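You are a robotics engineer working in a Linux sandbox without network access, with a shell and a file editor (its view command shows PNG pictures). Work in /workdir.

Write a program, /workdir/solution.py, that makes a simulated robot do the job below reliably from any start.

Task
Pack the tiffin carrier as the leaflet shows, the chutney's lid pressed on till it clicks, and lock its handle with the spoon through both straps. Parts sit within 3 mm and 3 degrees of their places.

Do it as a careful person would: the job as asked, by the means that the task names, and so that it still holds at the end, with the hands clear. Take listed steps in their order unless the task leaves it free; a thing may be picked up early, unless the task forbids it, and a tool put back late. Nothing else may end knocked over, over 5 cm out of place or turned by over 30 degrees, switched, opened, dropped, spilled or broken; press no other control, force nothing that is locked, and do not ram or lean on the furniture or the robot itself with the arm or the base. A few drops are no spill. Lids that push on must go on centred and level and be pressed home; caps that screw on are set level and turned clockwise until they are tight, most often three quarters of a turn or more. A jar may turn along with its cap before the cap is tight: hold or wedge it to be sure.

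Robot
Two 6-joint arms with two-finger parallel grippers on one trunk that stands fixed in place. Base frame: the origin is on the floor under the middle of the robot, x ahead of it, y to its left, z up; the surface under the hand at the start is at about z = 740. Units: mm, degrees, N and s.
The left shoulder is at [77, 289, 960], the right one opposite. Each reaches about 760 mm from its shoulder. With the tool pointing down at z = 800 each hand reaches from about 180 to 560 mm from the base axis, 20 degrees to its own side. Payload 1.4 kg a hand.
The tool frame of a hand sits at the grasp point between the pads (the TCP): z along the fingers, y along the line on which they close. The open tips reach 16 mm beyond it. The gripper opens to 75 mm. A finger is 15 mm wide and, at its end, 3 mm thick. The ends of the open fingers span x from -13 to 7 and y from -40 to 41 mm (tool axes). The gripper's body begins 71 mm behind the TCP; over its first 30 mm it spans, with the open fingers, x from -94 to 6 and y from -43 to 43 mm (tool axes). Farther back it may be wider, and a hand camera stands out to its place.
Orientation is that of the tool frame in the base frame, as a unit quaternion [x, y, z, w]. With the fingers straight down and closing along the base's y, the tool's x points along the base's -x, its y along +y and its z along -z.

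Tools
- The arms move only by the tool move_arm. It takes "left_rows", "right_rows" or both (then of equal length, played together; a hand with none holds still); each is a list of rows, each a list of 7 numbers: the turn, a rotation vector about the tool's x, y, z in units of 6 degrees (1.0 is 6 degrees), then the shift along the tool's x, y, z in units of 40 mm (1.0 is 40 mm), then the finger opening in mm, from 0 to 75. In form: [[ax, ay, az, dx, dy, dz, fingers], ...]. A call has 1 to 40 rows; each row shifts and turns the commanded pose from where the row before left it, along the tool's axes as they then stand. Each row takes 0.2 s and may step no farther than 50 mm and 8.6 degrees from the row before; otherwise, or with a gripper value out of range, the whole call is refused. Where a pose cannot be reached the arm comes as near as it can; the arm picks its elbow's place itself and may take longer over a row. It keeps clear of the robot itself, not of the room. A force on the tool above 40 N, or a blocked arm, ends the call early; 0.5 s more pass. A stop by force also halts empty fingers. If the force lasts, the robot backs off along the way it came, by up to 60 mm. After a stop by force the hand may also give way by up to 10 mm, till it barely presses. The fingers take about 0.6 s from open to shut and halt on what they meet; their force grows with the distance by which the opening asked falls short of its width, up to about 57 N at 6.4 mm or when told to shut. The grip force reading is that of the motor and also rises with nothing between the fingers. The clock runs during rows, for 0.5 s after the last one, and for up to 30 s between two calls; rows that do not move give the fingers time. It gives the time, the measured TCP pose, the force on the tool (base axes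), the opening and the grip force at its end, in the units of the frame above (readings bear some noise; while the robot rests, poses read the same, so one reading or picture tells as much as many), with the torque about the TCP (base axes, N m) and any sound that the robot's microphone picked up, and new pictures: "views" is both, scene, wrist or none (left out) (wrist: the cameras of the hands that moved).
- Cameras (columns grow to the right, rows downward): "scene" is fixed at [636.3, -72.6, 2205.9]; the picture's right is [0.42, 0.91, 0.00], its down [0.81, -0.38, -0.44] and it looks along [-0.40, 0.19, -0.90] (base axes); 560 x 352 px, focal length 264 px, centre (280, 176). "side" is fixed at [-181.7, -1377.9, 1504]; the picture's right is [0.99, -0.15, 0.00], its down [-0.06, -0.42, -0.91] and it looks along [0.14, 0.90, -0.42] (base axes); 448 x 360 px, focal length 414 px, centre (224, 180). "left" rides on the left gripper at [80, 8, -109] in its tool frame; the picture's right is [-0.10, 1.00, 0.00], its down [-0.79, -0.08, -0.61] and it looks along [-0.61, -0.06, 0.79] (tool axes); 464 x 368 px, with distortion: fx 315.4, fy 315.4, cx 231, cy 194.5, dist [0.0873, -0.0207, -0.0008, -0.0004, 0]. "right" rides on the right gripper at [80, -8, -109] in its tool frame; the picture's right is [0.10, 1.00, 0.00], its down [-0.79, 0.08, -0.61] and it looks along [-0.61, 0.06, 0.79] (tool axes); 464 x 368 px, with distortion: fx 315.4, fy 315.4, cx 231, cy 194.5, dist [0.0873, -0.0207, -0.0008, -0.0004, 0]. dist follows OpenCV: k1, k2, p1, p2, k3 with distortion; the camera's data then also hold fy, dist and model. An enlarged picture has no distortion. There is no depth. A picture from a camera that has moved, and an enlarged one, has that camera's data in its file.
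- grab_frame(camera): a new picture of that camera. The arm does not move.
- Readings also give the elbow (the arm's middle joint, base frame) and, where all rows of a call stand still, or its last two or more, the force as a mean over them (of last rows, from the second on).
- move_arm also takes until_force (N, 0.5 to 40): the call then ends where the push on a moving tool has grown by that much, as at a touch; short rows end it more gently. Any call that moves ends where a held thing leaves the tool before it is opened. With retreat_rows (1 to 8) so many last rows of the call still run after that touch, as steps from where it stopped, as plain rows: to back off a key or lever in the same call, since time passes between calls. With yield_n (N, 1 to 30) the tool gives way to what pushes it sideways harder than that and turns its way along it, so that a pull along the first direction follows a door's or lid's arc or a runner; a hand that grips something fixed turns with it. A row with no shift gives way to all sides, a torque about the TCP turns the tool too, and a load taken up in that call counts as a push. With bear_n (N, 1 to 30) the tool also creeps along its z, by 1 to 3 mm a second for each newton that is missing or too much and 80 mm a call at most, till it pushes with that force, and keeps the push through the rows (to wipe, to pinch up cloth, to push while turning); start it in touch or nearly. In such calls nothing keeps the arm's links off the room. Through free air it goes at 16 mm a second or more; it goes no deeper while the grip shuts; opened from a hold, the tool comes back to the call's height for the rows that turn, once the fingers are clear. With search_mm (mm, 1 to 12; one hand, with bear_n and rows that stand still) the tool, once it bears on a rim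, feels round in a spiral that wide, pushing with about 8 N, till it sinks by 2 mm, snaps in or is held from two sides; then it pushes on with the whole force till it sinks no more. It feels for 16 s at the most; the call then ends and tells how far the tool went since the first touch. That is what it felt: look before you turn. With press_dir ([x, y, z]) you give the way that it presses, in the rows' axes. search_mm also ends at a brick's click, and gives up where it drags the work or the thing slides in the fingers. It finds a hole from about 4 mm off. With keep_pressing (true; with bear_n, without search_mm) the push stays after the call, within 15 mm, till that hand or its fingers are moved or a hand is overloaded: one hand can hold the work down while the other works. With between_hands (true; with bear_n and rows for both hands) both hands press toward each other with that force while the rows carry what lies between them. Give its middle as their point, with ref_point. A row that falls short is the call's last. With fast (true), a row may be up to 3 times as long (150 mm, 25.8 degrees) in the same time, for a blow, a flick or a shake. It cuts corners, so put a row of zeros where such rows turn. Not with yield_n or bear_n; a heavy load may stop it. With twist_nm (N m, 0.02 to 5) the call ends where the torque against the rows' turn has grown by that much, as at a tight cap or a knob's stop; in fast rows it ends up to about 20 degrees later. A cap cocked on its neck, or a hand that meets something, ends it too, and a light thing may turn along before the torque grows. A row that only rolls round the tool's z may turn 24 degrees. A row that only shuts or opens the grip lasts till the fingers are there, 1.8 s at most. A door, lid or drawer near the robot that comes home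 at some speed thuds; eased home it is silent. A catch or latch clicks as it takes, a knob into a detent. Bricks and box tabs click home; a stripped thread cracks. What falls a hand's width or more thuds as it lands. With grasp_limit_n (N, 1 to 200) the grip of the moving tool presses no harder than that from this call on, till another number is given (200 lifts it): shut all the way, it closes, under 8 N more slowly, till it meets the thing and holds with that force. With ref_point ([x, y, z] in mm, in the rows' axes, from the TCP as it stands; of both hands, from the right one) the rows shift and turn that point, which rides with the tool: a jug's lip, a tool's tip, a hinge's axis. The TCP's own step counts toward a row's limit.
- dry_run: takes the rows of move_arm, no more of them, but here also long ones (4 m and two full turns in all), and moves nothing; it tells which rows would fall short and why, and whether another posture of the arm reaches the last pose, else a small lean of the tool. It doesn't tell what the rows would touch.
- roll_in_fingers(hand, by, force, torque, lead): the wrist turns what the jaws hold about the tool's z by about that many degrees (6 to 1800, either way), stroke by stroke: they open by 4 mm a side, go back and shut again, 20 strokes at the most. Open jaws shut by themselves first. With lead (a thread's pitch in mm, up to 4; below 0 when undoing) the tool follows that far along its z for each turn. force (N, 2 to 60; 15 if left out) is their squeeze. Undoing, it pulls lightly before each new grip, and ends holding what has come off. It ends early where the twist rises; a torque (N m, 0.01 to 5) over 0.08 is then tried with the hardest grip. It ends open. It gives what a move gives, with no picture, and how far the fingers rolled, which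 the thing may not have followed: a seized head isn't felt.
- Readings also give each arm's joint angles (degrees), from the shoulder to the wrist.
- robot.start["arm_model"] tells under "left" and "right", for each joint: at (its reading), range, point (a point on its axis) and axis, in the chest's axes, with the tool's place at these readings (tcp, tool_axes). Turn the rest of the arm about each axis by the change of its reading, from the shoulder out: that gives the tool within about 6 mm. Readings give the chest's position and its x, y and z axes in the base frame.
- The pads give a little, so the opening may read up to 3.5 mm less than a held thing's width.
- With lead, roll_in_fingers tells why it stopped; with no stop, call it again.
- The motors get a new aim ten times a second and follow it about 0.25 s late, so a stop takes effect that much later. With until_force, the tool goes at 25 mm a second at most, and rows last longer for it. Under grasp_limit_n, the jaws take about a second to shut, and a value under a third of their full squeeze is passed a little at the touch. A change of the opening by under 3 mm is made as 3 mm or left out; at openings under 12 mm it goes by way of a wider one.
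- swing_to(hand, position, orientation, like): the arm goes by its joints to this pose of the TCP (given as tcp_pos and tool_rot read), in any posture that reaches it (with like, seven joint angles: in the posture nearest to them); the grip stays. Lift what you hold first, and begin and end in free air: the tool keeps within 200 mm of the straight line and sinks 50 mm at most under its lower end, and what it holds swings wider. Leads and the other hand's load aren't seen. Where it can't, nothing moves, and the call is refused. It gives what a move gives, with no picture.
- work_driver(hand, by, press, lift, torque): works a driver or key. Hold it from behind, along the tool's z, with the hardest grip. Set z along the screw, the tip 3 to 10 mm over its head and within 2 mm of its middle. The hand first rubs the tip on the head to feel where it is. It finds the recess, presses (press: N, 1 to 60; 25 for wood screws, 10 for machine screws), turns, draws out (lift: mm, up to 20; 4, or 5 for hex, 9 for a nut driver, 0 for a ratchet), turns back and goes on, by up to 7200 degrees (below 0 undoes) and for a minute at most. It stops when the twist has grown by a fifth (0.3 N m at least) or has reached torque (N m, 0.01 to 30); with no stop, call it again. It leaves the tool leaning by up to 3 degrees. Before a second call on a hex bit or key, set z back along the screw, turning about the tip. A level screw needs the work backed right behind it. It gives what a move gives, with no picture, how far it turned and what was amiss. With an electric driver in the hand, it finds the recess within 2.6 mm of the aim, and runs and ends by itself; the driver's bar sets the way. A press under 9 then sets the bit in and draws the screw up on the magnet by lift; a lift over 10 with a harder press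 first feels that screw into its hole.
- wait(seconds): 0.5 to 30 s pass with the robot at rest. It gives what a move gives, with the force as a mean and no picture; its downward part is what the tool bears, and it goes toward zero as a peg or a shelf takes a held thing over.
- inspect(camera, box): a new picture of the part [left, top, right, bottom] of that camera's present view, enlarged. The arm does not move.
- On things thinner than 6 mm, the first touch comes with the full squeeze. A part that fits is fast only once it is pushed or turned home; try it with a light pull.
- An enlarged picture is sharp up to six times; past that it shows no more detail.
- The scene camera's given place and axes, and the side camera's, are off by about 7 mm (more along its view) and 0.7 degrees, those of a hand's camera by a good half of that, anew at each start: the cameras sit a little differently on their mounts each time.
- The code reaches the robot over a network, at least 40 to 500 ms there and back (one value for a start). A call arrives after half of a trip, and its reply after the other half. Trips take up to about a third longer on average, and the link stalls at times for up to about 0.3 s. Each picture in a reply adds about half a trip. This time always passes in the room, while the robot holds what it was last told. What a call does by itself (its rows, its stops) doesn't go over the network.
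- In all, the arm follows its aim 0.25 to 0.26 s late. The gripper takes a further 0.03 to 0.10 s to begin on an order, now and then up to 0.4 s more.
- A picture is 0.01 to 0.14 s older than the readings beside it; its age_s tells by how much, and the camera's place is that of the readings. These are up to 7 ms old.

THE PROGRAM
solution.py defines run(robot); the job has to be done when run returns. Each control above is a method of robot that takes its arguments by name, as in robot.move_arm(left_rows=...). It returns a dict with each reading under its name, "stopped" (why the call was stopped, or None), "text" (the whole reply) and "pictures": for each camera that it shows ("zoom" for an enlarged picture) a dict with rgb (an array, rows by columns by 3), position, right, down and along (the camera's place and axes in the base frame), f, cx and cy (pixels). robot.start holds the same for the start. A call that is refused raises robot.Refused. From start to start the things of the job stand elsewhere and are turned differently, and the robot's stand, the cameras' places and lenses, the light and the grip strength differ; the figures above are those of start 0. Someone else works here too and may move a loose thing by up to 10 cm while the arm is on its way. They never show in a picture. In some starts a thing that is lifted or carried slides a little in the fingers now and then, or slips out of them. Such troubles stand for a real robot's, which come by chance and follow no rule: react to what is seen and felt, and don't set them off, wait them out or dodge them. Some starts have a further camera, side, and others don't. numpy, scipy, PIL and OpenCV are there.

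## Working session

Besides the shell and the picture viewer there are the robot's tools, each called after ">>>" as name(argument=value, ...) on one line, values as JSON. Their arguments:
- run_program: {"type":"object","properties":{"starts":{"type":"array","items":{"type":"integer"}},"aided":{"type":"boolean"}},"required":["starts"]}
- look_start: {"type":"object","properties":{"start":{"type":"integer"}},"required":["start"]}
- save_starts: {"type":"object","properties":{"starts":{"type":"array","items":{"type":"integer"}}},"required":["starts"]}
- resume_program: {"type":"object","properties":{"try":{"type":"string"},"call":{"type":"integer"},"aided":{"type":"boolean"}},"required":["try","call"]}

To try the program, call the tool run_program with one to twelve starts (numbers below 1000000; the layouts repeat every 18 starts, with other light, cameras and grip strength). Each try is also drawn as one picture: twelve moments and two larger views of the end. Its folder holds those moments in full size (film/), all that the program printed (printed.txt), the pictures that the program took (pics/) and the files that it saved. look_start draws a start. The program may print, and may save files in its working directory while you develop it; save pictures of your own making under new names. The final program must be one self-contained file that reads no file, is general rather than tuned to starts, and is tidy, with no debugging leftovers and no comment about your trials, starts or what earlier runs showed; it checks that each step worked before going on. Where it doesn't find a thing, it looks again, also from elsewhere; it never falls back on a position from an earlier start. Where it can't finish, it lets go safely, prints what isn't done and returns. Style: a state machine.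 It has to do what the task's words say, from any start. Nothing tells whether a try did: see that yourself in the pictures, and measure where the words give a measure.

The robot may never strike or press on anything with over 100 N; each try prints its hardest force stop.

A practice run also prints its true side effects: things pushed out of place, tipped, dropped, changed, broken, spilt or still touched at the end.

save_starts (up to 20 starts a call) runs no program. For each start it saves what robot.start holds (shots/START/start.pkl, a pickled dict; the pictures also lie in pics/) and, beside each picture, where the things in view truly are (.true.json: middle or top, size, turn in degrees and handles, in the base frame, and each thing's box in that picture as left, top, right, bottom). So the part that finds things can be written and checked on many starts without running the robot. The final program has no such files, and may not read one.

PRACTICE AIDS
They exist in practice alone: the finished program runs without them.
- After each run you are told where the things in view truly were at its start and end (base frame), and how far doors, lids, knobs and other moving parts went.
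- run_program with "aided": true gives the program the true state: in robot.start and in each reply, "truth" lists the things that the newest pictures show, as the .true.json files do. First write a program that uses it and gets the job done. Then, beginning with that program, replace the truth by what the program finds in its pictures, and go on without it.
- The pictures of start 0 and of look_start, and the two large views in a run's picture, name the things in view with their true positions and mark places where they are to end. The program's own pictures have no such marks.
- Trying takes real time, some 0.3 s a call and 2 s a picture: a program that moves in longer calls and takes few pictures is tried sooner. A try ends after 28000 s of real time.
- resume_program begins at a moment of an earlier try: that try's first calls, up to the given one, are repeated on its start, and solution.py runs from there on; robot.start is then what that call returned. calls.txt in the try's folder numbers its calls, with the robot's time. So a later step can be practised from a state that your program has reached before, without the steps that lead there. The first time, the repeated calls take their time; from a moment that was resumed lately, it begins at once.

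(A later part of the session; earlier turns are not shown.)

```bash
cd /workdir && cat src/c_arm.py
```

```text
# ----------------------------------------------------------------------------------------------
# Arms
# ----------------------------------------------------------------------------------------------

JOINTS = [0, 1, 3, 4, 5, 6]                                  # the third reading is no real joint
FRICTION_LAG = np.array([0.24, 0.27, 0.2, 0.27, 0.33, 0.3])  # degrees that a joint trails its aim
LOADED_LAG = np.array([0, 0.05, 0.05, 0.2, 0.4, 0])          # further degrees for each N m on it
GEAR_PLAY = np.array([0.16, 0.03, 0.015, 0.02, 0.05, 0.04])  # degrees that a link trails its motor
DROOP = np.array([0, 0, 0, 0.09, 0.06, 0.01])                # degrees of play that weight takes up
FLEX = np.array([0, 0.04, 0.055, 0.25, 0.66, 0.48])          # degrees per N m behind the motor
MOST_BASE_ERROR = 8.0                                        # degrees that it amounts to in a joint
STIFFNESS = np.array([1.4, 1.4, 1.4, 0.175, 0.175, 0.175])   # N m per degree of the motors' springs
AIM_JITTER = np.repeat([0.7, 0.12], 3)                       # scatter of the tool's aim in each row
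AIM_DOUBT = np.repeat([2.0, 0.35], 3)                        # how well it is known after a stop
LINK_MASSES = (1.47, 0.98, 0.47, 0.4, 0.65)


class Chain:
    """Kinematics of one arm: base swivel, three parallel hinges, wrist swivel and roll."""

    def __init__(self, model, chest):
        self.zero = np.array(model["at"])[JOINTS]
        self.limits = np.array(model["range"])[JOINTS]
        self.points = np.array(model["point"])[JOINTS] + chest
        self.axes = unit(np.array(model["axis"])[JOINTS])
        rot = Rotation.from_matrix(np.transpose(model["tool_axes"])).as_matrix()
        self.tool = pose(rot, np.array(model["tcp"]) + chest)
        square = np.array([0.0, 0, 90, 90, 90, 0])
        self.tool, self.points, self.axes = self.frames(square)
        self.zero = square

    def frames(self, q):
        """Tool pose, and a point and the axis of each joint."""
        m, points, axes = np.broadcast_to(np.eye(4), q.shape[:-1] + (4, 4)), [], []
        for i, (point, axis) in enumerate(zip(self.points, self.axes)):
            points.append(transform(m, point))
            axes.append(m[..., :3, :3] @ axis)
            rot = turn(axis, q[..., i] - self.zero[i])
            m = m @ pose(rot, point - rot @ point)
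        return m @ self.tool, np.stack(points, -2), np.stack(axes, -2)

    def forward(self, q):
        return self.frames(q)[0]

    def jacobian(self, q, point):
        """Shift of a point on the hand, and the hand's turn, per degree of each joint."""
        _, points, axes = self.frames(q)
        return np.swapaxes(np.concatenate([np.radians(np.cross(axes, point - points)), axes], -1), -1, -2)

    def backward(self, tool):
        """Joint angles with the elbow up; nan where the arm is too short."""
        base, shoulder, elbow, hinge, swivel, roll = self.points
        centre = np.array([roll[0], roll[1], swivel[2]])
        wrist = transform(tool, transform(inverse(self.tool), centre))
        azimuth = heading_of(wrist - base)
        rot = turn(EZ, -azimuth) @ tool[..., :3, :3] @ self.tool[:3, :3].T
        lean = np.arctan2(rot[..., 0, 2], rot[..., 2, 2])
        side = -np.degrees(np.arcsin(np.clip(rot[..., 1, 2], -1, 1)))
        spin = np.degrees(np.arctan2(rot[..., 1, 0], rot[..., 1, 1]))
        drop = hinge[2] - centre[2]
        out = length((wrist - base)[..., :2]) + drop * np.sin(lean) - (shoulder[0] - base[0])
        up = wrist[..., 2] + drop * np.cos(lean) - shoulder[2]
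        upper, fore, span = length(elbow - shoulder), length(hinge - elbow), np.hypot(out, up)
        with np.errstate(invalid="ignore"):
            lift = np.arctan2(out, up) - np.arccos((upper**2 + span**2 - fore**2) / (2 * upper * span))
            bend = np.arccos((span**2 - upper**2 - fore**2) / (2 * upper * fore))
        bend = bend - np.arctan2(*(hinge - elbow)[[0, 2]])
        angles = [azimuth * np.sign(self.axes[0, 2]), np.degrees(lift), np.degrees(bend),
                  np.degrees(lean - lift - bend), side * np.sign(self.axes[4, 0]),
                  spin * np.sign(self.axes[5, 2])]
        return self.zero + np.stack(angles, -1)

    def margin(self, q):
        """Degrees left to the nearest joint limit or to a nearly straight elbow."""
        room = np.minimum(q - self.limits[:, 0], self.limits[:, 1] - q).min(-1)
        return np.nan_to_num(np.minimum(room, (q[..., 2] - 32) / 2), nan=-99)

    def weight_torques(self, q):
        tool, points, axes = self.frames(q)
        middles = (points[..., 1:3, :] + points[..., 2:4, :]) / 2
        hand = transform(tool, [-35, 0, -100])
        centres = [middles[..., 0, :], middles[..., 1, :], points[..., 4, :], points[..., 5, :], hand]
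        torques = np.zeros(q.shape)
        for link, (mass, centre) in enumerate(zip(LINK_MASSES, centres), 2):
            lever = np.cross(axes, centre[..., None, :] - points)[..., 2] / 1000
            torques[..., :link] -= 9.81 * mass * lever[..., :link]
        return torques


class Arm:
    """One arm. Its poses are true ones: the calibration is applied to the motors' readings."""

    def __init__(self, robot, side):
        self.robot, self.side = robot, side
        self.sign = 1 if side == "left" else -1
        model = robot.start["arm_model"][side]
        self.chain = Chain(model, np.round(robot.start["chest position"]))
        self.q = np.array(model["at"])[JOINTS]
        self.read_mount = inverse(self.chain.forward(self.q)) @ camera_pose(robot.start["pictures"][side])
        self.mount = self.read_mount.copy()
        self.offsets, self.base_error, self.flex = np.zeros(6), np.zeros(6), FLEX.copy()
        self.play, self.levelling = np.zeros(6), np.eye(4)
        self.aim, self.lag, self.load = self.q.copy(), FRICTION_LAG.copy(), 0.0
        self.doubt = np.diag(np.r_[AIM_DOUBT, np.full(6, 0.06), 0] ** 2)
        self.opening, self.way_back, self.trail = 75.0, [], []
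        self.twin, self.held, self.grip, self.grasp = None, None, None, None
        self.read(robot.start)
        self.first_view = View(self, robot.start["pictures"][side])

    # Readings

    def read(self, reply):
        """Takes in a reply; the rounded joint angles are sharpened with the tool's pose."""
        q = np.array(reply[self.side + "_joint angles"])[JOINTS]
        rot = Rotation.from_quat(reply[self.side + "_tool_rot"]).as_matrix()
        tool = pose(rot, reply[self.side + "_tcp_pos"])
        weights = np.array([0.3, 0.3, 0.3, 0.6, 0.6, 0.6])
        jac = self.chain.jacobian(q, tool[:3, 3]) * weights[:, None]
        miss = twist_between(self.chain.forward(q), tool) * weights
        q = q + np.linalg.solve(jac.T @ jac + np.eye(6), jac.T @ miss)
        self.play = np.clip(self.play - (q - self.q), -GEAR_PLAY, GEAR_PLAY)
        self.q = q
        self.width, self.reply = reply[self.side + "_gripper_width"], reply

    def link_angles(self, q, play=0.0):
        """The true angles behind the motors' readings."""
        torques = self.chain.weight_torques(q)
        base = np.linalg.solve(self.chain.jacobian(q, self.chain.points[0]), self.base_error)
        base /= np.maximum(1, np.abs(base).max(-1, keepdims=True) / MOST_BASE_ERROR)
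        return q + self.offsets + base + self.flex * torques + DROOP * np.tanh(torques / 0.02) + play

    def pose_at(self, q, play=0.0):
        return self.levelling @ self.chain.forward(self.link_angles(q, play))

    @property
    def pose(self):
        return self.pose_at(self.q, self.play)

    def joints_for(self, tool, rounds=5):
        links = self.chain.backward(inverse(self.levelling) @ tool)
        q = links - self.offsets
        for _ in range(rounds):
            q = q + links - self.link_angles(q)
        return q

    # Motion

    def send(self, aims, **options):
        """Plays joint aims as rows of move_arm."""
        tools = self.chain.forward(np.vstack([self.aim, aims]))
        steps = inverse(tools[:-1]) @ tools[1:]
        rows = np.c_[to_rotvec(steps[:, :3, :3]) / 6, steps[:, :3, 3] / 40,
                     np.full(len(steps), self.opening)]
        for first in range(0, len(rows), 40):
            chunk = {self.side + "_rows": rows[first:first + 40].tolist()}
            leaning = "leant on" in self.reply["text"]
            self.read(self.robot.move_arm(**chunk, **options))
            self.twin.read(self.reply)
            self.aim = aims[first:first + 40][-1].copy()
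            if self.reply["stopped"] or "out of reach" in self.reply["text"]:
                for arm in (self, self.twin):
                    arm.aim = arm.q.copy()
                    arm.doubt[:6, :6] += np.diag(AIM_DOUBT**2)
                raise Setback("the %s arm was stopped: %s" % (self.side, self.reply["stopped"] or "out of reach"))
            if "leant on" in self.reply["text"] and not leaning:
                raise Setback("the %s arm touches something" % self.side)
            if self.held and not self.grip.holds(self):
                raise Setback("the %s has slipped out of the fingers" % self.held.shape.name)

    def sag(self, q):
        """Degrees by which each joint gives way for a newton of load."""
        return np.degrees(self.chain.jacobian(q, self.chain.forward(q)[:3, 3])[2]) / 1000 / STIFFNESS

    def jitter(self):
        """Covariance of where the joints come to rest after a move."""
        by_aim = np.linalg.inv(self.chain.jacobian(self.q, self.chain.forward(self.q)[:3, 3])) * AIM_JITTER
        return by_aim @ by_aim.T + 0.08**2 * np.eye(6)

    def follow(self, path):
        """Moves through joint angles, aiming ahead of each moving joint by its friction lag."""
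        start = self.q
        moves = np.diff(np.vstack([start, path]), axis=0)
        ways = np.sign(moves) * (np.abs(moves).sum(0) > 0.03)
        lags = self.lag + LOADED_LAG * np.abs(self.chain.weight_torques(path))
        aims = np.clip(path + ways * lags + self.load * self.sag(path[-1]), *(self.chain.limits + [1, -1]).T)
        aims = in_rows(self.chain, np.vstack([self.aim, aims]))
        self.send(np.vstack([aims, aims[-1] + 0.003, aims[-1]]))
        self.learn(ways[-1], lags[-1], self.q - start)
        self.play = np.where(np.abs(moves[-1]) > 2 * GEAR_PLAY, -GEAR_PLAY * ways[-1], self.play)

    def learn(self, ways, lags, moved):
        """Kalman update, from the joints that were to move, of the commanded pose (which the robot
        does not tell), of the friction lags and of the load."""
        used, sag, jitter = np.flatnonzero(ways), self.sag(self.q), self.jitter()
        by_aim = np.linalg.inv(self.chain.jacobian(self.q, np.array([400, 0, 800])))
        effect = np.c_[by_aim, np.diag(ways), sag]
        self.doubt += np.diag(np.r_[AIM_DOUBT / 35, np.full(6, 0.002), 0] ** 2)
        spread = effect @ self.doubt @ effect.T + jitter
        usual = np.sqrt(np.diag(spread))
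        surprise = self.aim - self.q - self.load * sag - ways * (lags - 0.5 * usual * (np.abs(moved) < 0.04))
        gain = self.doubt @ effect[used].T @ np.linalg.inv(spread[np.ix_(used, used)])
        change = gain @ np.clip(surprise, -2 * usual, 2 * usual)[used]
        self.doubt -= gain @ effect[used] @ self.doubt
        if not self.way_back and length((surprise / usual)[used]) > 6:
            self.doubt[:6, :6] += np.diag(AIM_DOUBT**2)
        self.aim, self.lag, self.load = self.aim - by_aim @ change[:6], self.lag + change[6:12], self.load + change[12]

    def correction(self, miss, point, weights):
        """The joint step against a miss that moves only those joints which are worth their jitter."""
        links, jitter = self.link_angles(self.q), self.jitter()
        gearing = (self.link_angles(self.q + np.eye(6)) - links).T
        jac = weights @ self.chain.jacobian(links, transform(self.pose, point)) @ gearing
        best, step = np.inf, np.zeros(6)
        for used in grid(*[(0, 1)] * 6)[1:]:
            part = jac * used
            trial = np.linalg.solve(part.T @ part + 1e-3 * np.eye(6), part.T @ miss)
            cost = np.sum((miss - part @ trial) ** 2) + 0.5 * np.trace(part @ jitter @ part.T)
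            if cost < best:
                best, step = cost, trial
        return step + np.where(step != 0, self.play + GEAR_PLAY * np.sign(step), 0)

    def settle(self, goal, within, point=(0, 0, 0), tries=14, loose=np.zeros(3)):
        """Brings a point of the hand to its goal by small corrections. A miss in the loose direction counts less."""
        ref, weights = pose(at=point), np.diag([1, 1, 1, 1.2, 1.2, 1.2])
        weights[:3, :3] -= 0.6 * np.outer(loose, loose)
        for attempt in range(tries):
            miss = weights @ twist_between(self.pose @ ref, goal @ ref)
            if max(length(miss[:3]), 0.7 * length(miss[3:])) < within * (1 + 0.04 * attempt):
                break
            self.follow((self.q + self.correction(miss, point, weights))[None])

    def glide(self, goal, step=15.0):
        """Moves the hand along a straight line."""
        start = self.pose
        twist = twist_between(start, goal)
        count = int(max(length(twist[:3]) / step, length(twist[3:]) / 4)) + 1
        path = self.joints_for(nudged(start, np.linspace(0, 1, count + 1)[1:, None] * twist))
        if self.chain.margin(path).min() < -4:
            raise Setback("the %s arm cannot reach there" % self.side)
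        travel = path[-1] - self.q - self.play
        still = np.abs(path - self.q - self.play).max(0) < 0.12
        self.follow(np.where(still, self.q, path + GEAR_PLAY * np.sign(travel)))

    def creep(self, goal, stride, within, point=(0, 0, 0), tries=3):
        """Moves a point of the hand along a straight line, bringing it back into line after each
        stride. False if something bars the way."""
        travel = (goal - self.pose)[:3, 3]
        way = travel / max(length(travel), 8)
        for share in np.linspace(1, 0, int(length(travel) / stride) + 2)[1:]:
            stop = shift(*-share * travel) @ goal
            self.glide(stop, step=5)
            self.settle(stop, within, point, tries, way)
            if (transform(stop, point) - transform(self.pose, point)) @ way > 4:
                return False
        return True

    def swing(self, *postures, step=5.0):
        """Moves along straight lines in joint space."""
        self.follow(joint_path([self.q, *postures], step)[1:])

    def bear(self, rest, point, force):
        """From joint angles at which a point of the hand touches something, winds up the joints'
        springs so that the point pushes with a force."""
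        jac = self.chain.jacobian(self.link_angles(rest), transform(self.pose_at(rest), point))
        aim = rest + np.degrees(jac[:3]).T @ force / 1000 / STIFFNESS
        self.send(in_rows(self.chain, np.linspace(self.aim, aim, 6)[[0, 1, 2, 3, 4, 5, 5, 5]]))

    def fingers(self, opening, force=200):
        """Moves the fingers, with the joints' springs let down so that friction holds the arm still."""
        self.opening = float(np.clip(opening, 0, 75))
        for _ in range(3):
            rest = self.q + self.load / 2 * self.sag(self.q)
            with suppress(Setback):
                self.send(in_rows(self.chain, np.array([self.aim] + 5 * [rest])), grasp_limit_n=force)
                break
        self.load = self.doubt[12] = self.doubt[:, 12] = 0.0
        self.doubt[12, 12] = 1.0

    # Camera

    def look(self):
        return View(self, self.robot.grab_frame(camera=self.side)["pictures"][self.side])

    def look_at(self, points):
        """An enlarged picture of some points, with at most four pixels to the millimetre."""
        first, size = self.first_view, np.array(self.first_view.rgb.shape[1::-1])
        local = transform(inverse(self.pose @ self.mount), points)
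        pixels = np.clip(first.project(transform(first.pose, local)), 0, size)
        share = max(((np.ptp(pixels, axis=0) + 44) / size).max(), first.focal / (4 * length(local).mean()))
        half = size * np.clip(share, 0.18, 1) / 2
        middle = np.clip((pixels.min(0) + pixels.max(0)) / 2, half, size - half)
        box = np.rint([*(middle - half), *(middle + half)]).astype(int).tolist()
        return View(self, self.robot.inspect(camera=self.side, box=box)["pictures"]["zoom"])


def joint_path(postures, step):
    parts = [np.asarray(postures[0], float)[None]]
    for a, b in itertools.pairwise(np.asarray(postures, float)):
        parts.append(np.linspace(a, b, int(np.abs(b - a).max() / step) + 2)[1:])
    return np.vstack(parts)


def in_rows(chain, aims):
    """Subdivides joint aims so that no step is too long for a row. The first aim is left out."""
    tools = chain.forward(aims)
    steps = inverse(tools[:-1]) @ tools[1:]
    counts = np.maximum(length(steps[:, :3, 3]) / 42, length(to_rotvec(steps[:, :3, :3])) / 7.5)
    return np.vstack([np.linspace(a, b, int(n) + 2)[1:] for a, b, n in zip(aims, aims[1:], counts)])
```

```bash
cd /workdir && cat src/k_packer.py
```

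```text
# ----------------------------------------------------------------------------------------------
# The job
# ----------------------------------------------------------------------------------------------

class Step(NamedTuple):
    """A part's place on the last part of some shape, with x along the spoon toward its bowl."""
    shape: Shape
    base: Shape
    offset: tuple


LEAFLET = [
    Step(TIN, FRAME, (0, 0, 3)),
    *(Step(PADDU, TIN, (x, y, 5)) for y in (-22.6, 22.6) for x in (-22.9, 22.9)),
    Step(TIN, TIN, (0, 0, 42)),
    *(Step(IDLI, TIN, (x, y, 5)) for x, y in ((-25.7, -14.8), (25.7, -14.8), (0, 29.7))),
    Step(TIN, TIN, (0, 0, 42)),
    Step(CUP, TIN, (0, 18, 5)),
    *(Step(LADDU, TIN, (x, -24, 5)) for x in (-24, 24)),
    Step(CAP, CUP, (0, 0, 19.5)),
    Step(LID, TIN, (0, 0, 42)),
    Step(HANDLE, FRAME, (0, 0, 146)),
    Step(SPOON, FRAME, (0, 0, 150)),
]
CUP_STEP, CAP_STEP = ([step.shape for step in LEAFLET].index(shape) for shape in (CUP, CAP))
KIT = {FRAME: 1, TIN: 3, LID: 1, HANDLE: 1, REST: 1, SPOON: 1, CUP: 1, CAP: 1, PADDU: 4, LADDU: 2, IDLI: 3}
MOST_SETBACKS = 8     # at one step
MOST_PLACINGS = 5     # of a part that lies only a little off its place
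HOVER = 8.0           # height over its place at which a part is lined up
SPOON_TIP = np.array([-90, 0, 1.5])


class Packer:
    """The state machine. Each state is a method that returns the next one."""

    def __init__(self, robot):
        self.robot, self.arms = robot, [Arm(robot, side) for side in ("left", "right")]
        self.room = Room(self.arms)
        self.planner = Planner(self.room)
        self.packed, self.misses, self.missing, self.survey_views = {}, {}, [], []
        self.number, self.move, self.direct, self.goal, self.way = 0, None, True, None, None
        self.setbacks, self.placings, self.relays = Counter(), Counter(), Counter()
        self.clicked, self.unchecked = False, None

    # The carrier

    def base(self, number):
        earlier = [self.room.frame] + [self.packed[n] for n in sorted(self.packed) if n < number]
        return [thing for thing in earlier if thing.shape is LEAFLET[number].base][-1]

    def place(self, number):
        """A part's place; halfway between where its base and the frame would have it."""
        frame, base = self.room.frame.pose, self.base(number)
        middle = base.pose[:3, 3] + (frame - base.pose)[:3, 3] * [0.5, 0.5, 0]
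        if base.shape is CUP:
            middle = (self.place(CUP_STEP) if self.clicked else base.pose)[:3, 3]
        return pose(frame[:3, :3], middle) @ shift(*LEAFLET[number].offset)

    def target(self):
        return self.place(self.number)

    def miss(self, number, part):
        """How far a part is off its place. What matters most for one that nests is that it is all the way down."""
        x, y, z = (part.pose - self.place(number))[:3, 3]
        off = (0.75 * x, 0.75 * y, 1.3 * z) if part.shape in (TIN, LID) else (x, y, max(abs(z) - 1.5, 0))
        return max(length(np.array(off)), 1.2 * tilt_of(part.pose))

    def slides(self, shape):
        """Whether nothing guides a part into its place. The lid, once pressed on, moves with its cup."""
        return shape in CONTENTS and (shape is not CAP or self.clicked)

    def parts(self):
        return [self.room.frame, *self.packed.values()]

    def top(self):
        """The uppermost of frame, tins and lid."""
        return max((part for part in self.parts() if part.shape in (FRAME, TIN, LID)), key=lambda part: part.pose[2, 3])

    def shift_carrier(self, change):
        for thing in [thing for thing in self.room.things if self.room.on_carrier(thing.pose)]:
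            thing.pose = change @ thing.pose

    def carrier_shift(self, view, turned_by):
        """How far from where it is thought to be a view shows the carrier."""
        part = self.top() if LEAFLET[self.number].shape in CONTENTS or view.arm.held else self.room.frame
        seen = Thing(part.shape, part.pose)
        try:
            refit(self.room, seen, [view], [2.5, 2.5, 1, 0, 0, turned_by * (part.shape is FRAME)], original=part)
        except Lost:
            raise Lost(self.room.frame) from None
        return shift(*(seen.pose - part.pose)[:3, 3])

    def align(self, views, turned_by):
        """Corrects where views were taken from, so that they agree about the carrier."""
        for view in views:
            back = inverse(self.carrier_shift(view, turned_by))
            view.pose, view.hand = back @ view.pose, back @ view.hand

    def measure_carrier(self, views):
        """Takes the carrier to stand where the first view shows it."""
        change = self.carrier_shift(views[0], turned_by=1.5)
        self.shift_carrier(change)
        self.align(views[1:], turned_by=1.5)
        if LEAFLET[self.number].shape not in CONTENTS or length(change[:3, 3]) > 4:
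            refit(self.room, self.room.frame, views, [0.7, 0.7, 0, 0, 0, 1.5])

    def landmarks(self):
        """The points of the carrier that matter for the present step."""
        shape, top = LEAFLET[self.number].shape, self.top()
        rim = transform(top.pose, 60 * around(24) + top.shape.rings[-1][3] * EZ)
        straps = transform(self.room.frame.pose, grid([-63.5, 63.5], [-11, 11], np.linspace(150, FRAME.top, 6)))
        return np.vstack([rim, straps]) if shape not in CONTENTS else rim

    # States

    def run(self):
        state = self.survey
        while state:
            state = self.step(state)

    def step(self, state):
        try:
            return state()
        except (Setback, self.robot.Refused) as setback:
            print("Setback:", setback)
            self.setbacks[self.number] += 1
            if isinstance(setback, Lost):
                self.forget(setback.thing)
            if state in (self.fetch, self.nudge, self.lower):
                self.planner.failed.append((self.way if state == self.lower else self.move.to_thing)[-1])
            return self.recover if self.setbacks[self.number] < 2 * MOST_SETBACKS else self.give_up

    def survey(self):
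        """Calibrates the arms and finds everything on the table."""
        room, views = self.room, self.survey_views
        views += room.tour(with_leaflet=True)
        calibration = Calibration(self.arms, views)
        calibration.solve()
        for arm in self.arms:
            arm.table_colour = table_colour([view for view in views if view.arm is arm])
        things, leaflet = [], find_leaflet(calibration.points, room.rng)
        for shape, count in KIT.items():
            near = things[0].pose[:3, 3] if things and shape is not TIN else None
            things += find(shape, views, [leaflet, *things], count, near=near)
            if not things:
                raise Setback("the frame is not to be seen")
        level = levelling(things)
        for arm in self.arms:
            arm.levelling = level
        room.fixtures[1] = leaflet
        room.add([Thing(t.shape, upright(transform(level, t.pose[:3, 3]), heading_of(t.pose[:3, 0]))) for t in things])
        room.frame, room.floor, room.bare = room.things[0], TABLE_Z, bare_spots(views, room.things)
        self.missing = [(shape, None) for shape, count in KIT.items() if shape is not REST
                        for _ in range(count - sum(thing.shape is shape for thing in things))]
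        views.clear()
        return self.orient

    def orient(self):
        """Settles from which of its two like sides the carrier is to take the spoon."""
        def ease_of(at):
            place, spoon = at @ shift(*LEAFLET[-1].offset), Thing(SPOON, at)
            back = self.room.way_off(SPOON, place)
            return max(self.planner.placings(arm, [spoon], GRIPS[SPOON], place, back)[0].max() for arm in self.arms) - 1.5 * at[1, 0]

        self.room.frame.pose = max(turned(FRAME, self.room.frame.pose, 180), key=ease_of)
        return self.choose

    def choose(self):
        """Plans the move for the first step that is not done; of like food, the nearest place comes first."""
        room, waiting = self.room, [n for n in range(len(LEAFLET)) if n not in self.packed]
        if self.missing or self.unchecked:
            return self.search if self.missing else self.check
        room.park()
        if CAP_STEP in self.packed and not self.clicked:
            return self.press
        if not waiting:
            return self.report
        shape = LEAFLET[waiting[0]].shape
        alike = itertools.takewhile(lambda n: LEAFLET[n].shape is shape, waiting)
        self.number = min(alike, key=lambda n: self.place(n)[0, 3])
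        place, loose = self.target(), [thing for thing in room.things if thing.shape is shape and thing not in self.parts()]
        nearest = min(loose, key=lambda thing: length((thing.pose - place)[:3, 3]))
        self.misses[self.number] = self.miss(self.number, nearest)
        again, close = room.on_carrier(nearest.pose), self.misses[self.number] < 9
        if self.placings[self.number] > 2 * MOST_PLACINGS:
            return self.give_up
        nudging = again and self.slides(shape) and self.planner.nudging(nearest)
        if not (close and nudging):
            self.move, self.direct = self.planner.plan([nearest] if again else loose, place, not again and self.relays[self.number] < 2)
        if nudging and (close or not self.move):
            self.move, self.direct = nudging, True
            return self.nudge
        if not self.move and close:
            self.packed[self.number] = nearest
            return self.choose
        if not self.move:
            raise Lost(nearest)
        self.way = self.move.to_place
        self.goal = place if self.direct else self.way[-1] @ inverse(self.move.grasp)
        return self.fetch

    def fetch(self):
        """Picks the thing up and looks how it lies in the hand."""
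        room, arm = self.room, self.move.arm
        seize(room, self.move)
        if not room.on_carrier(arm.held.pose):
            arm.glide(shift(z=15) @ arm.pose, step=5)
        leave(arm)
        look_in_hand(room, arm, scales=(0.5, 1, 3))
        return self.sight if self.direct else self.bring

    def nudge(self):
        """Shifts a part toward its place, as far as the hand has room, without taking it out of its tin."""
        arm, thing = self.move.arm, self.move.thing
        x, y, _ = (self.target() - thing.pose)[:3, 3]
        self.placings[self.number] += 1
        seize(self.room, self.move)
        point, count = arm.grasp[:3, 3], int(np.hypot(x, y) / 5) + 1
        steps = np.linspace([x / count, y / count, 2], [x, y, 2], count)
        goals = pose(at=thing.pose[:3, 3] + steps - transform(arm.pose, point)) @ arm.pose
        gaps = self.room.clearance(goals, arm.grip.release)
        goal = goals[np.logical_and.accumulate(gaps >= min(gaps[0] - 0.5, 0))][-1]
        if count > 1:
            arm.creep(goal, 10, 1, point)
        arm.settle(goal, 0.5, point, loose=EZ)
        return self.release

    def sight(self):
        """Measures the carrier with the hand that is about to put something on it."""
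        room, arm, points = self.room, self.move.arm, self.landmarks()
        room.park()
        if arm.held.shape is SPOON:
            view, = room.views_of(points, FROM_ABOVE)
            room.park()
        else:
            room.travel(arm, room.sighting(arm, self.target() @ inverse(self.goal) @ self.way[0], points))
            view = arm.look_at(points)
        self.measure_carrier([view])
        if arm.held.shape is CAP:
            refit(room, self.base(self.number), [view], [1.5, 1.5, 0.3, 0, 0, 0])
        change, self.goal = self.target() @ inverse(self.goal), self.target()
        moved = length(twist_between(self.way[-1], change @ self.way[-1])) > 6
        self.way = self.planner.onward(arm, self.goal) if moved else [change @ tool for tool in self.way]
        return self.bring if self.way else self.put_aside

    def put_aside(self):
        """Finds a bare spot for the held thing."""
        arm, self.direct = self.move.arm, False
        for self.goal in self.planner.relay_spots(self.room.loads(), arm):
            self.way = self.planner.onward(arm, self.goal)
            if self.way:
                return self.bring
        raise Setback("there is no spot for the %s" % arm.held.shape.name)

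    def bring(self):
        """Brings the held thing to where its straight way into its place begins."""
        room, arm = self.room, self.move.arm
        enter(room, arm, self.way[:-1])
        threading = self.direct and arm.held.shape is SPOON
        if threading:
            self.watch()
        else:
            look_in_hand(room, arm, scales=(0.3, 1, 3))
        needed = room.letting_go(arm.held.shape, self.goal, hand_for(arm, self.goal, self.way[-1]))
        if length(twist_between(self.way[-1], needed)) > 6:
            raise Setback("the %s has slid in the fingers" % arm.held.shape.name)
        return self.thread if threading else self.lower

    def watch(self):
        """Measures with the other hand's camera how the held thing lies to the carrier."""
        room, (thing,) = self.room, self.room.loads()
        points = np.vstack([self.landmarks(), thinned(thing.skin, 24)])
        if thing.shape is SPOON:
            points = transform(thing.pose, grid(np.r_[-120:-60:10, -60:101:40], [-8, 8], [4, 14]))
        views = room.views_of(points, FROM_ABOVE, FROM_ABOVE if thing.shape in CONTENTS else FROM_BESIDE)
        self.measure_load(views, np.repeat([1.5, 0 if thing.shape.soft else 1.5], 3))
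        room.park()

    def measure_load(self, views, spread):
        self.align(views, turned_by=0.3)
        refit_load(self.room, self.move.arm, views, spread)

    def lower(self):
        """Lowers the held thing to its place, lining it up just above. Food goes as far down as there
        is room for the fingers."""
        room, arm = self.room, self.move.arm
        shape, point = arm.held.shape, arm.grasp[:3, 3]

        def hand_at(height):
            return shift(z=height) @ hand_for(arm, self.target() if self.direct else self.goal, self.way[-1])

        rise, fall = (self.way[-2:] - hand_at(0))[:, 2, 3]
        hover, into_tin = HOVER + 6 * (shape is CAP), self.direct and shape in CONTENTS
        if into_tin and shape.soft:
            heights = np.linspace(2, fall, 9)
            gaps = room.clearance(np.array([hand_at(height) for height in heights]), arm.grip.release)
            hover = heights[np.minimum(gaps, 2.5).argmax()]
        arm.way_back[-1] = hand_at(rise)
        watched = self.placings[self.number] or grazing((self.way[-1] @ arm.mount)[:3, 3], self.way[-1][:3, 3])
        if self.direct and watched:
            self.watch()
        self.placings[self.number] += self.direct
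        arm.glide(hand_at(rise - 6))
        arm.settle(hand_at(rise - 6), 0.8, point, loose=EZ)
        if not arm.creep(hand_at(hover), 20, 1.1, point):
            raise Setback("the %s is held up" % shape.name)
        if into_tin and not watched:
            self.measure_carrier([arm.look_at(self.landmarks())])
        arm.settle(hand_at(hover), 0.5, point, tries=10, loose=EZ)
        if not (into_tin and shape.soft):
            arm.creep(hand_at(0 if shape.soft else -1.5), 20, 1, point, tries=1)
        return self.release

    def release(self):
        """Opens the fingers and draws them straight up, away from what they held."""
        arm, (thing,) = self.move.arm, self.room.loads()
        level = (self.target() if self.direct else self.goal)[2, 3]
        thing.pose = upright([*transform(thing.pose, thing.shape.middle * EZ)[:2], level], heading_of(thing.pose[:3, 0]))
        self.room.things.append(thing)
        arm.held, self.unchecked = None, thing if self.direct else None
        self.relays[self.number] += not self.direct
        rise = 40 if thing.shape is SPOON else (arm.way_back[-1] - arm.pose)[2, 3]
        arm.way_back[0 if thing.shape is SPOON else -1:] = [shift(z=rise) @ arm.pose]
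        arm.fingers(arm.grip.release)
        leave(arm)
        arm.fingers(75)
        if thing.shape is SPOON and not self.direct:
            self.forget(thing)
        return self.choose

    def thread(self):
        """Pushes the spoon through the straps' holes. It keeps sagging in the fingers, so the other
        hand watches its tip all the way into each hole."""
        room, arm = self.room, self.move.arm

        def advance(tip_x, height=3.0):
            goal = self.target() @ shift(tip_x - SPOON_TIP[0], 0, height) @ inverse(arm.grasp)
            return arm.creep(goal, 20, 1.0, transform(arm.grasp, SPOON_TIP))

        def line_up(tip_x, points, aligned):
            for _ in range(6):
                advance(tip_x)
                view = room.look(aligned.arm, points)
                view.pose, view.hand = aligned.pose, aligned.hand
                refit_load(room, arm, [view], [0.3, 0.3, 0.3, 0.1, 0.6, 0.1], scales=[1])
                tip = transform(inverse(self.target()) @ arm.pose @ arm.grasp, SPOON_TIP)
                if np.all(np.abs(tip - [tip_x, 0, SPOON_TIP[2] + 3]) < [2.5, 2, 1.2]):
                    break

        self.placings[self.number] += 1
        for face, stops in ((64.8, (16, 4)), (-62.2, (10, 4))):
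            points = transform(self.target(), grid(face + np.arange(-10, 31, 8), [-13, 0, 13], [7]))
            for _ in range(4):
                advance(face + stops[0])
                views = room.views_of(points, FROM_ABOVE, FROM_BESIDE)
                self.measure_load(views, [1, 0.5, 0.5, 0.5, 1.2, 0.5])
                for stop in stops:
                    line_up(face + stop, points, views[-1])
                if advance(face - 6):
                    break
            else:
                raise Setback("the spoon is held up")
            room.park()
        advance(SPOON_TIP[0], 1.5)
        arm.settle(shift(z=1) @ self.target() @ inverse(arm.grasp), 0.7, tries=6)
        return self.release

    def press(self):
        """Presses on the middle of the chutney's lid, harder and harder, until it clicks."""
        room, cap = self.room, self.packed[CAP_STEP]
        arm, way = self.planner.pressing(cap)
        if not way:
            raise Setback("no hand can press on the chutney's lid")
        planned = cap.pose
        arm.fingers(0, 10)
        enter(room, arm, way[:-1])
        refit(room, cap, [arm.look_at(cap.skin)], [1.5, 1.5, 1, 0, 0, 0])
        touch = cap.pose @ inverse(planned) @ way[-1]
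        point = transform(inverse(touch) @ cap.pose, CAP.top * EZ)
        arm.creep(shift(z=6) @ touch, 30, 0.8, point, tries=8)
        arm.glide(touch, step=3)
        rest, self.unchecked = arm.q, self.packed.pop(CAP_STEP)
        for force in range(4, 38, 3):
            arm.bear(rest, point, -force * EZ)
            self.clicked = any(sound in arm.reply["text"] for sound in ("click", "snap"))
            if self.clicked:
                break
        arm.bear(rest, point, 0 * EZ)
        leave(arm)
        arm.fingers(75)
        if not self.clicked:
            raise Setback("the chutney's lid has not clicked")
        return self.check

    def check(self):
        """Looks where the thing has come to lie, and whether those beside it still are in their places."""
        room, thing = self.room, self.unchecked
        parts = {n: t for n, t in self.packed.items() if thing.shape in CONTENTS and t.pose[2, 3] > self.top().pose[2, 3]}
        parts[self.number] = thing
        tops = [thinned(t.skin[t.shape.skin[:, 2] > 0.7 * t.shape.top], 12) for t in parts.values()]
        views = room.views_of(np.vstack([self.landmarks(), *tops]), FROM_ABOVE, FROM_ABOVE)
        self.measure_carrier(views)
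        for part in reversed(parts.values()):
            tilt = 0 if part.shape.soft else 1.5
            seen = refit(room, part, views, [2, 2, 1.5, tilt, tilt, 0 if part.shape in ROUND else 1.5])
            if part is thing and not seen:
                raise Setback("the %s is hidden" % thing.shape.name)
        self.packed[self.number], self.unchecked = thing, None
        for number, part in parts.items():
            placings, fresh = self.placings[number], part is thing and self.slides(part.shape)
            allowed = 6 if placings >= MOST_PLACINGS else 1.45 + 0.15 * placings if fresh else 2.3
            self.misses[number] = 0 if part.shape is CUP and thing.shape is CAP else self.miss(number, part)
            if self.misses[number] > allowed:
                del self.packed[number]
        return self.choose

    def forget(self, thing):
        """Notes that a thing has to be looked for."""
        if thing in self.room.things:
            self.missing += [(thing.shape, thing.pose[:3, 3])] * (thing.shape is not REST)
            if thing is not self.room.frame:
                self.room.things.remove(thing)
                self.packed = {number: part for number, part in self.packed.items() if part is not thing}
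                self.unchecked = None if thing is self.unchecked else self.unchecked

    def recover(self):
        """Backs the hands out, sees what they still hold, and takes the job up again."""
        for arm in self.arms:
            if arm.held:
                arm.fingers(arm.opening, arm.grip.force)
                if not arm.grip.holds(arm):
                    self.missing.append((arm.held.shape, transform(arm.pose, arm.grasp[:3, 3])))
                    arm.fingers(arm.grip.release)
                    arm.held = None
            leave(arm)
            if not arm.held and arm.opening < 75:
                arm.fingers(75)
        count = self.setbacks[self.number]
        if self.room.loads():
            if self.missing:
                return self.search
            with suppress(Setback):
                self.room.park()
            self.goal = self.target()
            self.way = self.direct and count % 3 and count < MOST_SETBACKS and self.planner.onward(self.move.arm, self.goal)
            return self.sight if self.way else self.put_aside
        if count >= MOST_SETBACKS:
            return self.give_up
        return self.survey if not self.room.frame else self.choose if count % 3 else self.review

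    def review(self):
        """Looks over the whole table for loose things that are no longer where they were."""
        room = self.room
        with room.keeping_above(TIN.top):
            views = room.tour(with_leaflet=False)
        for thing in [thing for thing in room.things if not room.on_carrier(thing.pose)]:
            try:
                refit(room, thing, best_views(views, thing, 6), [2, 2, 1, 0, 0, 0 if thing.shape in ROUND else 1.5])
            except Lost:
                self.forget(thing)
        return self.choose

    def look_around(self, spot, radius, shape):
        """Views of the surroundings of a spot, from well above whatever may stand there, and their area."""
        with self.room.keeping_above(max(shape.top, TIN.top)):
            views = self.room.views_of(np.r_[spot[:2], TABLE_Z + shape.top / 2] + radius * around(16), *[FROM_ABOVE] * 3)
        return views, spot[:2] + np.array([[-1], [1]]) * (radius + shape.radius + 40)

    def search(self):
        """Looks for a thing around where it last was, then all over the table, then at what resembles it."""
        room, (shape, last), levels = self.room, self.missing[-1], [self.target()[2, 3]]
        if shape is FRAME:
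            return self.search_carrier
        known = [room.fixtures[1], *room.things]

        def near(spot):
            views, area = self.look_around(spot, 110, shape)
            return find(shape, views, known, 1, area, None if shape is TIN else room.frame.middle, levels, least=1.05)

        found = last is not None and near(last)
        if not found:
            with room.keeping_above(TIN.top):
                views = room.tour(with_leaflet=False)
            for _, guess in likely_poses(shape, views, known, WHOLE_TABLE, levels)[:5]:
                found = found or near(transform(guess, shape.middle))
        if not found:
            raise Setback("the %s is not to be seen" % shape.name)
        room.add(found)
        self.missing.pop()
        unmoved = last is not None and length(found[0].pose[:3, 3] - last) < 8 and not room.on_carrier(found[0].pose)
        return self.recover if room.loads() else self.review if unmoved and self.setbacks[self.number] else self.choose

    def search_carrier(self):
        room, top, old = self.room, self.top(), self.room.frame.pose
        views, area = self.look_around(room.frame.middle, 130, FRAME)
        others = [thing for thing in room.things if not room.on_carrier(thing.pose)]
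        new = find_carrier((top.pose - old)[2, 3] + top.shape.rings[-1][3], views, others, area)
        if new is None:
            raise Setback("the carrier is not to be seen")
        self.shift_carrier(max(turned(FRAME, new, 180), key=lambda at: at[:3, 0] @ old[:3, 0]) @ inverse(old))
        self.missing.pop()
        return self.recover if room.loads() else self.choose

    def give_up(self):
        """Sets down what a hand still holds, right below where it is."""
        for arm in self.arms:
            if arm.held:
                raised, height = arm.pose, self.room.loads()[0].skin[:, 2].min() - TABLE_Z
                with suppress(Setback, self.robot.Refused):
                    arm.creep(shift(z=-height) @ raised, 10, 3, tries=0)
                with suppress(Setback, self.robot.Refused):
                    arm.fingers(arm.grip.approach)
                    arm.glide(raised)
                arm.held = None
        return self.report

    def report(self):
        undone = [step.shape.name + (" off its place" if number in self.packed else " not packed")
                  for number, step in enumerate(LEAFLET) if number not in self.packed or self.misses[number] > 3]
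        undone += ["chutney lid not pressed on"] * (not self.clicked)
        print("Not done: " + ", ".join(undone) if undone else "The carrier is packed and locked.")


def run(robot):
    Packer(robot).run()
```

```bash
cd /workdir && diff dev/src045/i_plan.py src/i_plan.py; diff dev/src045/c_arm.py src/c_arm.py; diff dev/src045/j_hands.py src/j_hands.py; cat dev/gq.py
```

```text
8,10c8,10
<     The point of the thing lies between the pads at one of some spots, the best first: x and z in the
<     hand's axes. The openings are those on the way in and on the way out. slack is how far the thing
<     may lie off its pose in the hand's axes. The fingers stay above the floor."""
---
>     The point of the thing lies between the pads at one of some spots, the deeper the better: x and z in the
>     hand's axes. The openings are those on the way in, while holding and on the way out. slack is how far
>     the thing may lie off its pose in the hand's axes. The fingers stay above the floor."""
13,14c13,14
<         self.approach, self.release = openings
<         self.width, self.hold, self.force, self.slack = width, max(0, width - 10), force, slack
---
>         self.approach, self.hold, self.release = openings
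>         self.width, self.force, self.slack = width, force, slack
18c18
<         costs = ((angles[1] - 10) / 45) ** 2 + roll_cost * (angles[2] / 20) ** 2 + rank
---
>         costs = ((angles[1] - 10) / 45) ** 2 + roll_cost * (angles[2] / 20) ** 2 + 0.6 * (z - z.min())
20c20,23
<         self.grasps, self.costs = grasps[free], costs[free]
---
>         self.grasps, self.costs, self.depths = grasps[free], costs[free], z.max() - z[free]
> 
>     def close(self, arm):
>         arm.fingers(self.hold, self.force)
25a29,46
> class SoftGrip(Grip):
>     """Food is squeezed by a set amount and in short steps, since the fingers pass both a low force limit
>     and the end of a long step. It is held as deep as the floor lets it, so that it may slide a little."""
> 
>     def __init__(self, shape, deepest, openings, rolls, roll_cost):
>         spots = [((z - 16) / 3.3, z) for z in np.linspace(deepest, 11, 9)]
>         super().__init__(shape.middle, spots, 2 * shape.radius, openings, AS_BALL, 20, (0,), rolls, roll_cost, floor=-0.4)
>         kept = np.unique(self.grasps[:, :3, :3], axis=0, return_index=True)[1]
>         self.grasps, self.costs, self.depths = self.grasps[kept], self.costs[kept], self.depths[kept]
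> 
>     def close(self, arm):
>         for opening in np.linspace(arm.opening, self.hold, int((arm.opening - self.hold) / 3.05) + 1)[1:]:
>             arm.fingers(opening, self.force)
> 
>     def holds(self, arm):
>         return arm.reply[arm.side + "_finger_force"] > 0.6 and arm.width < self.width
> 
> 
27d47
< # The fingers pass a low force limit by a few newtons, so that for food is well under what dents it.
29,37c49,57
<     TIN: Grip((0, 58.6, 39), [(-3.6, 7)], 2.8, (24, 13), BY_WALL, headings=(0, 180)),
<     LID: Grip((0, 58.6, 13.5), [(-1.6, 12)], 2.8, (24, 13), BY_WALL, headings=(0, 180)),
<     PADDU: Grip((0, 0, 13), [(-1.5, 11)], 40, (51, 42), AS_BALL, force=3, rolls=np.arange(-15, 16, 5)),
<     IDLI: Grip((0, 0, 10), [(-1.5, 11)], 46, (56, 48), AS_BALL, force=3, rolls=np.arange(-8, 9, 4), roll_cost=6),
<     LADDU: Grip((0, 0, 15), [(-2, 10)], 34, (46, 36.5), AS_BALL, force=2, rolls=np.arange(-15, 16, 5)),
<     CUP: Grip((0, 0, 20), [(-3.2, 8)], 44, (58, 51), ACROSS, force=15),
<     CAP: Grip((0, 0, 8), [(-1.4, 12.5)], 48, (62, 55), ACROSS, force=12),
<     HANDLE: Grip((0, 0, 38), [(-4, 6)], 18, (40, 32), (1, 0.3, 1, 1.5, 1, 0.4), rolls=np.arange(-60, 61, 10), roll_cost=0.15),
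<     SPOON: Grip((100.5, 0, 2), [(-2.5, 9), (-2, 11)], 28, (44, 38), (1, 0.3, 1, 2, 2, 2),
---
>     TIN: Grip((0, 58.6, 39), [(-3.6, 7)], 2.8, (24, 0, 13), BY_WALL, headings=(0, 180)),
>     LID: Grip((0, 58.6, 13.5), [(-1.6, 12)], 2.8, (24, 0, 13), BY_WALL, headings=(0, 180)),
>     PADDU: SoftGrip(PADDU, 6.5, (51, 33.3, 42), np.arange(-15, 16, 5), roll_cost=1),
>     IDLI: SoftGrip(IDLI, 7.5, (56, 42, 48.2), np.arange(-8, 9, 4), roll_cost=6),
>     LADDU: SoftGrip(LADDU, 7, (46, 30.8, 37), np.arange(-10, 11, 5), roll_cost=16),
>     CUP: Grip((0, 0, 20), [(-3.2, 8)], 44, (58, 34, 51), ACROSS, force=15),
>     CAP: Grip((0, 0, 8), [(-1.4, 12.5)], 48, (62, 38, 55), ACROSS, force=12),
>     HANDLE: Grip((0, 0, 38), [(-4, 6)], 18, (40, 8, 32), (1, 0.3, 1, 1.5, 1, 0.4), rolls=np.arange(-60, 61, 10), roll_cost=0.15),
>     SPOON: Grip((100.5, 0, 2), [(-2.5, 9), (-2, 11)], 28, (44, 18, 38), (1, 0.3, 1, 2, 2, 2),
41c61
< RELAY_GRIPS = {**GRIPS, SPOON: Grip((28, 0, 1.5), [(-2, 12)], 8, (20, 18), (1, 0.3, 1, 6, 2, 1), force=15,
---
> RELAY_GRIPS = {**GRIPS, SPOON: Grip((28, 0, 1.5), [(-2, 12)], 8, (20, 0, 18), (1, 0.3, 1, 6, 2, 1), force=15,
124c144
<         tools = turned(shape, place, 5) @ inverse(arm.grasp)
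---
>         tools = self.room.letting_go(shape, place, turned(shape, place, 5) @ inverse(arm.grasp))
143c163,164
<         tools = pose(at=rises[..., None] * EZ) @ turned(thing.shape, thing.pose, 10) @ grip.grasps[:, None]
---
>         lifts = pose(at=(rises + grip.depths[:, None])[..., None] * EZ)
>         tools = lifts @ turned(thing.shape, thing.pose, 10) @ grip.grasps[:, None]
150,151c171,172
<         gone = things[0] if len(things) == 1 else None
<         tools = turned(things[0].shape, place, 5) @ grip.grasps[:, None]
---
>         shape, gone = things[0].shape, things[0] if len(things) == 1 else None
>         tools = self.room.letting_go(shape, place, turned(shape, place, 5) @ grip.grasps[:, None])
105c105
<         self.opening, self.way_back = 75.0, []
---
>         self.opening, self.way_back, self.trail = 75.0, [], []
166a167,168
>             if self.held and not self.grip.holds(self):
>                 raise Setback("the %s has slipped out of the fingers" % self.held.shape.name)
69c69
<     arm.fingers(grip.hold, grip.force)
---
>     grip.close(arm)
81,82d80
<     if not arm.grip.holds(arm):
<         raise Setback("the %s has slipped out of the fingers" % shape.name)
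import pickle,sys,glob
for d in sorted(glob.glob('/workdir/runs/%s*'%sys.argv[1])):
    try: C=pickle.load(open(d+'/calls.pkl','rb'))
    except Exception as e: print(d,e);continue
    print(d.split('/')[-1]);i=0;C=[c for c in C if 'left_gripper_width' in c[2]]
    while i<len(C):
        n,k,o=C[i]
        if k.get('grasp_limit_n',200)==20:
            s='left' if 'left_rows' in k else 'right';op=k[s+'_rows'][0][6];out=[];t0=o['time'];last=None;j=i
            while j<len(C) and not(s+'_rows' in C[j][1] and C[j][1][s+'_rows'][0][6]>op+1):
                o=C[j][2];v=(o[s+'_gripper_width'],o[s+'_finger_force'])
                if last is None or abs(v[0]-last[0])>.5 or abs(v[1]-last[1])>1: out.append('%.0fs:%.1f/%.1f%s'%(o['time']-t0,*v,'!'*bool(o['stopped'])));last=v
                j+=1
            print(i,op,k['grasp_limit_n'],' '.join(out[:9]),'end %.1f/%.1f'%v);i=j
        else: i+=1
```

```bash
cd /workdir && sed -i "s/if k.get('grasp_limit_n',200)==20:/if k.get('grasp_limit_n',200)==20 or k.get('grasp_limit_n',200)<9:/" dev/gq.py && python3 dev/gq.py 045 | cut -c1-150 | awk '$2!=30' | head -120
```

```text
045_start23
353 36.0 3 0s:41.8/4.6 end 41.8/4.7
383 36.0 3 0s:43.4/3.5 end 43.4/3.6
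431 36.0 3 0s:41.5/4.3 16s:41.5/3.2 41s:41.5/4.5 49s:41.5/3.3 66s:41.5/4.4 69s:41.5/3.4 end 41.5/3.4
478 36.0 3 0s:43.9/2.7 end 43.9/2.8
597 24.0 2 0s:31.4/2.2 end 31.4/2.4
636 24.0 2 0s:31.7/3.6 end 31.7/3.5
661 24.0 2 0s:32.9/2.1 end 32.9/1.4
045_start33
314 36.0 3 0s:44.0/1.6 18s:44.0/2.9 32s:44.0/1.6 end 44.0/2.3
347 36.0 3 0s:43.8/4.2 end 43.8/4.5
385 36.0 3 0s:43.3/4.0 end 43.3/4.4
504 24.0 2 0s:30.8/5.8 end 30.8/5.0
537 24.0 2 0s:31.7/3.9 end 31.7/3.4
045_start35
288 36.0 3 0s:43.7/3.4 end 43.7/4.0
324 36.0 3 0s:43.5/3.4 6s:43.5/4.6 21s:43.5/3.4 27s:43.5/4.6 36s:43.5/3.5 end 43.5/3.5
364 36.0 3 0s:42.1/11.6 2s:42.1/7.4 end 42.1/6.7
398 36.0 3 0s:41.0/8.0 2s:41.3/6.9 end 41.3/6.9
420 36.0 3 0s:40.8/6.5 end 40.8/6.7
530 24.0 2 0s:31.3/2.4 end 31.3/3.1
561 24.0 2 0s:33.2/1.2 end 33.2/0.9
045_start36
363 36.0 3 0s:44.1/2.8 end 44.1/2.4
395 36.0 3 0s:43.3/2.7 end 43.3/2.3
427 36.0 3 0s:41.8/6.3 7s:41.8/5.2 end 41.8/5.9
451 36.0 3 0s:41.8/5.4 4s:41.8/4.1 28s:41.8/5.4 52s:41.8/4.1 56s:41.8/5.2 58s:41.8/4.0 59s:41.8/5.3 end 41.8/4.9
546 24.0 2 0s:31.2/6.3 13s:30.8/4.9 end 30.8/4.6
578 24.0 2 0s:31.2/5.8 2s:31.2/6.9 end 31.2/6.8
045_start39
390 36.0 3 0s:42.3/5.7 end 42.3/5.7
421 36.0 3 0s:43.4/2.5 end 43.4/2.6
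450 36.0 3 0s:43.4/2.7 end 43.4/2.5
570 24.0 2 0s:31.1/11.0 2s:31.5/6.2 end 31.5/6.3
607 24.0 2 0s:32.9/2.5 5s:32.9/1.3 end 32.9/2.2
638 24.0 2 0s:31.1/11.2 2s:31.1/6.4 41s:31.1/5.2 end 31.1/5.4
045_start44
336 36.0 3 0s:41.5/4.7 7s:41.8/5.9 21s:41.5/4.5 end 41.5/5.0
372 36.0 3 0s:44.4/2.0 end 44.4/1.6
394 36.0 3 0s:43.5/4.1 end 43.5/3.9
422 36.0 3 0s:41.8/4.3 end 41.8/3.8
530 24.0 2 0s:31.0/11.8 2s:31.6/6.4 17s:31.3/5.3 end 31.3/5.8
567 24.0 2 0s:31.9/5.8 105s:31.9/4.7 end 31.9/5.0
618 24.0 2 0s:31.6/6.7 12s:32.2/3.1 end 32.2/3.3
045_start46
353 36.0 3 0s:41.4/18.5 2s:42.1/6.8 end 42.1/6.6
388 36.0 3 0s:44.2/1.9 end 44.2/1.7
423 36.0 3 0s:42.1/7.7 2s:42.4/6.4 43s:42.4/7.8 45s:42.4/6.6 end 42.4/6.7
521 24.0 2 0s:30.8/6.0 38s:30.9/7.2 42s:30.9/5.9 end 30.9/5.9
561 24.0 2 0s:30.8/5.1 end 30.8/5.1
589 24.0 2 0s:31.3/2.9 end 31.3/2.5
045_start47
448 36.0 3 0s:43.2/2.7 end 43.2/2.1
495 36.0 3 0s:43.6/3.3 end 43.6/3.1
526 36.0 3 0s:41.8/4.6 end 41.8/4.6
562 36.0 3 0s:41.8/3.7 end 41.8/3.6
604 36.0 3 0s:42.8/5.0 end 42.8/5.3
726 24.0 2 0s:31.7/7.4 2s:31.7/5.4 end 31.7/6.2
757 24.0 2 0s:31.0/6.2 end 31.0/5.5
781 24.0 2 0s:31.0/4.3 6s:31.0/5.4 end 31.0/4.9
807 24.0 2 0s:31.7/5.7 end 31.7/5.4
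045_start48
395 36.0 3 0s:42.6/5.9 end 42.6/5.7
425 36.0 3 0s:43.2/2.6 end 43.2/2.4
457 36.0 3 0s:43.8/4.3 end 43.8/4.6
483 36.0 3 0s:42.0/9.8 2s:42.6/6.6 end 42.6/6.6
522 36.0 3 0s:44.1/1.9 end 44.1/1.4
045_start50
```

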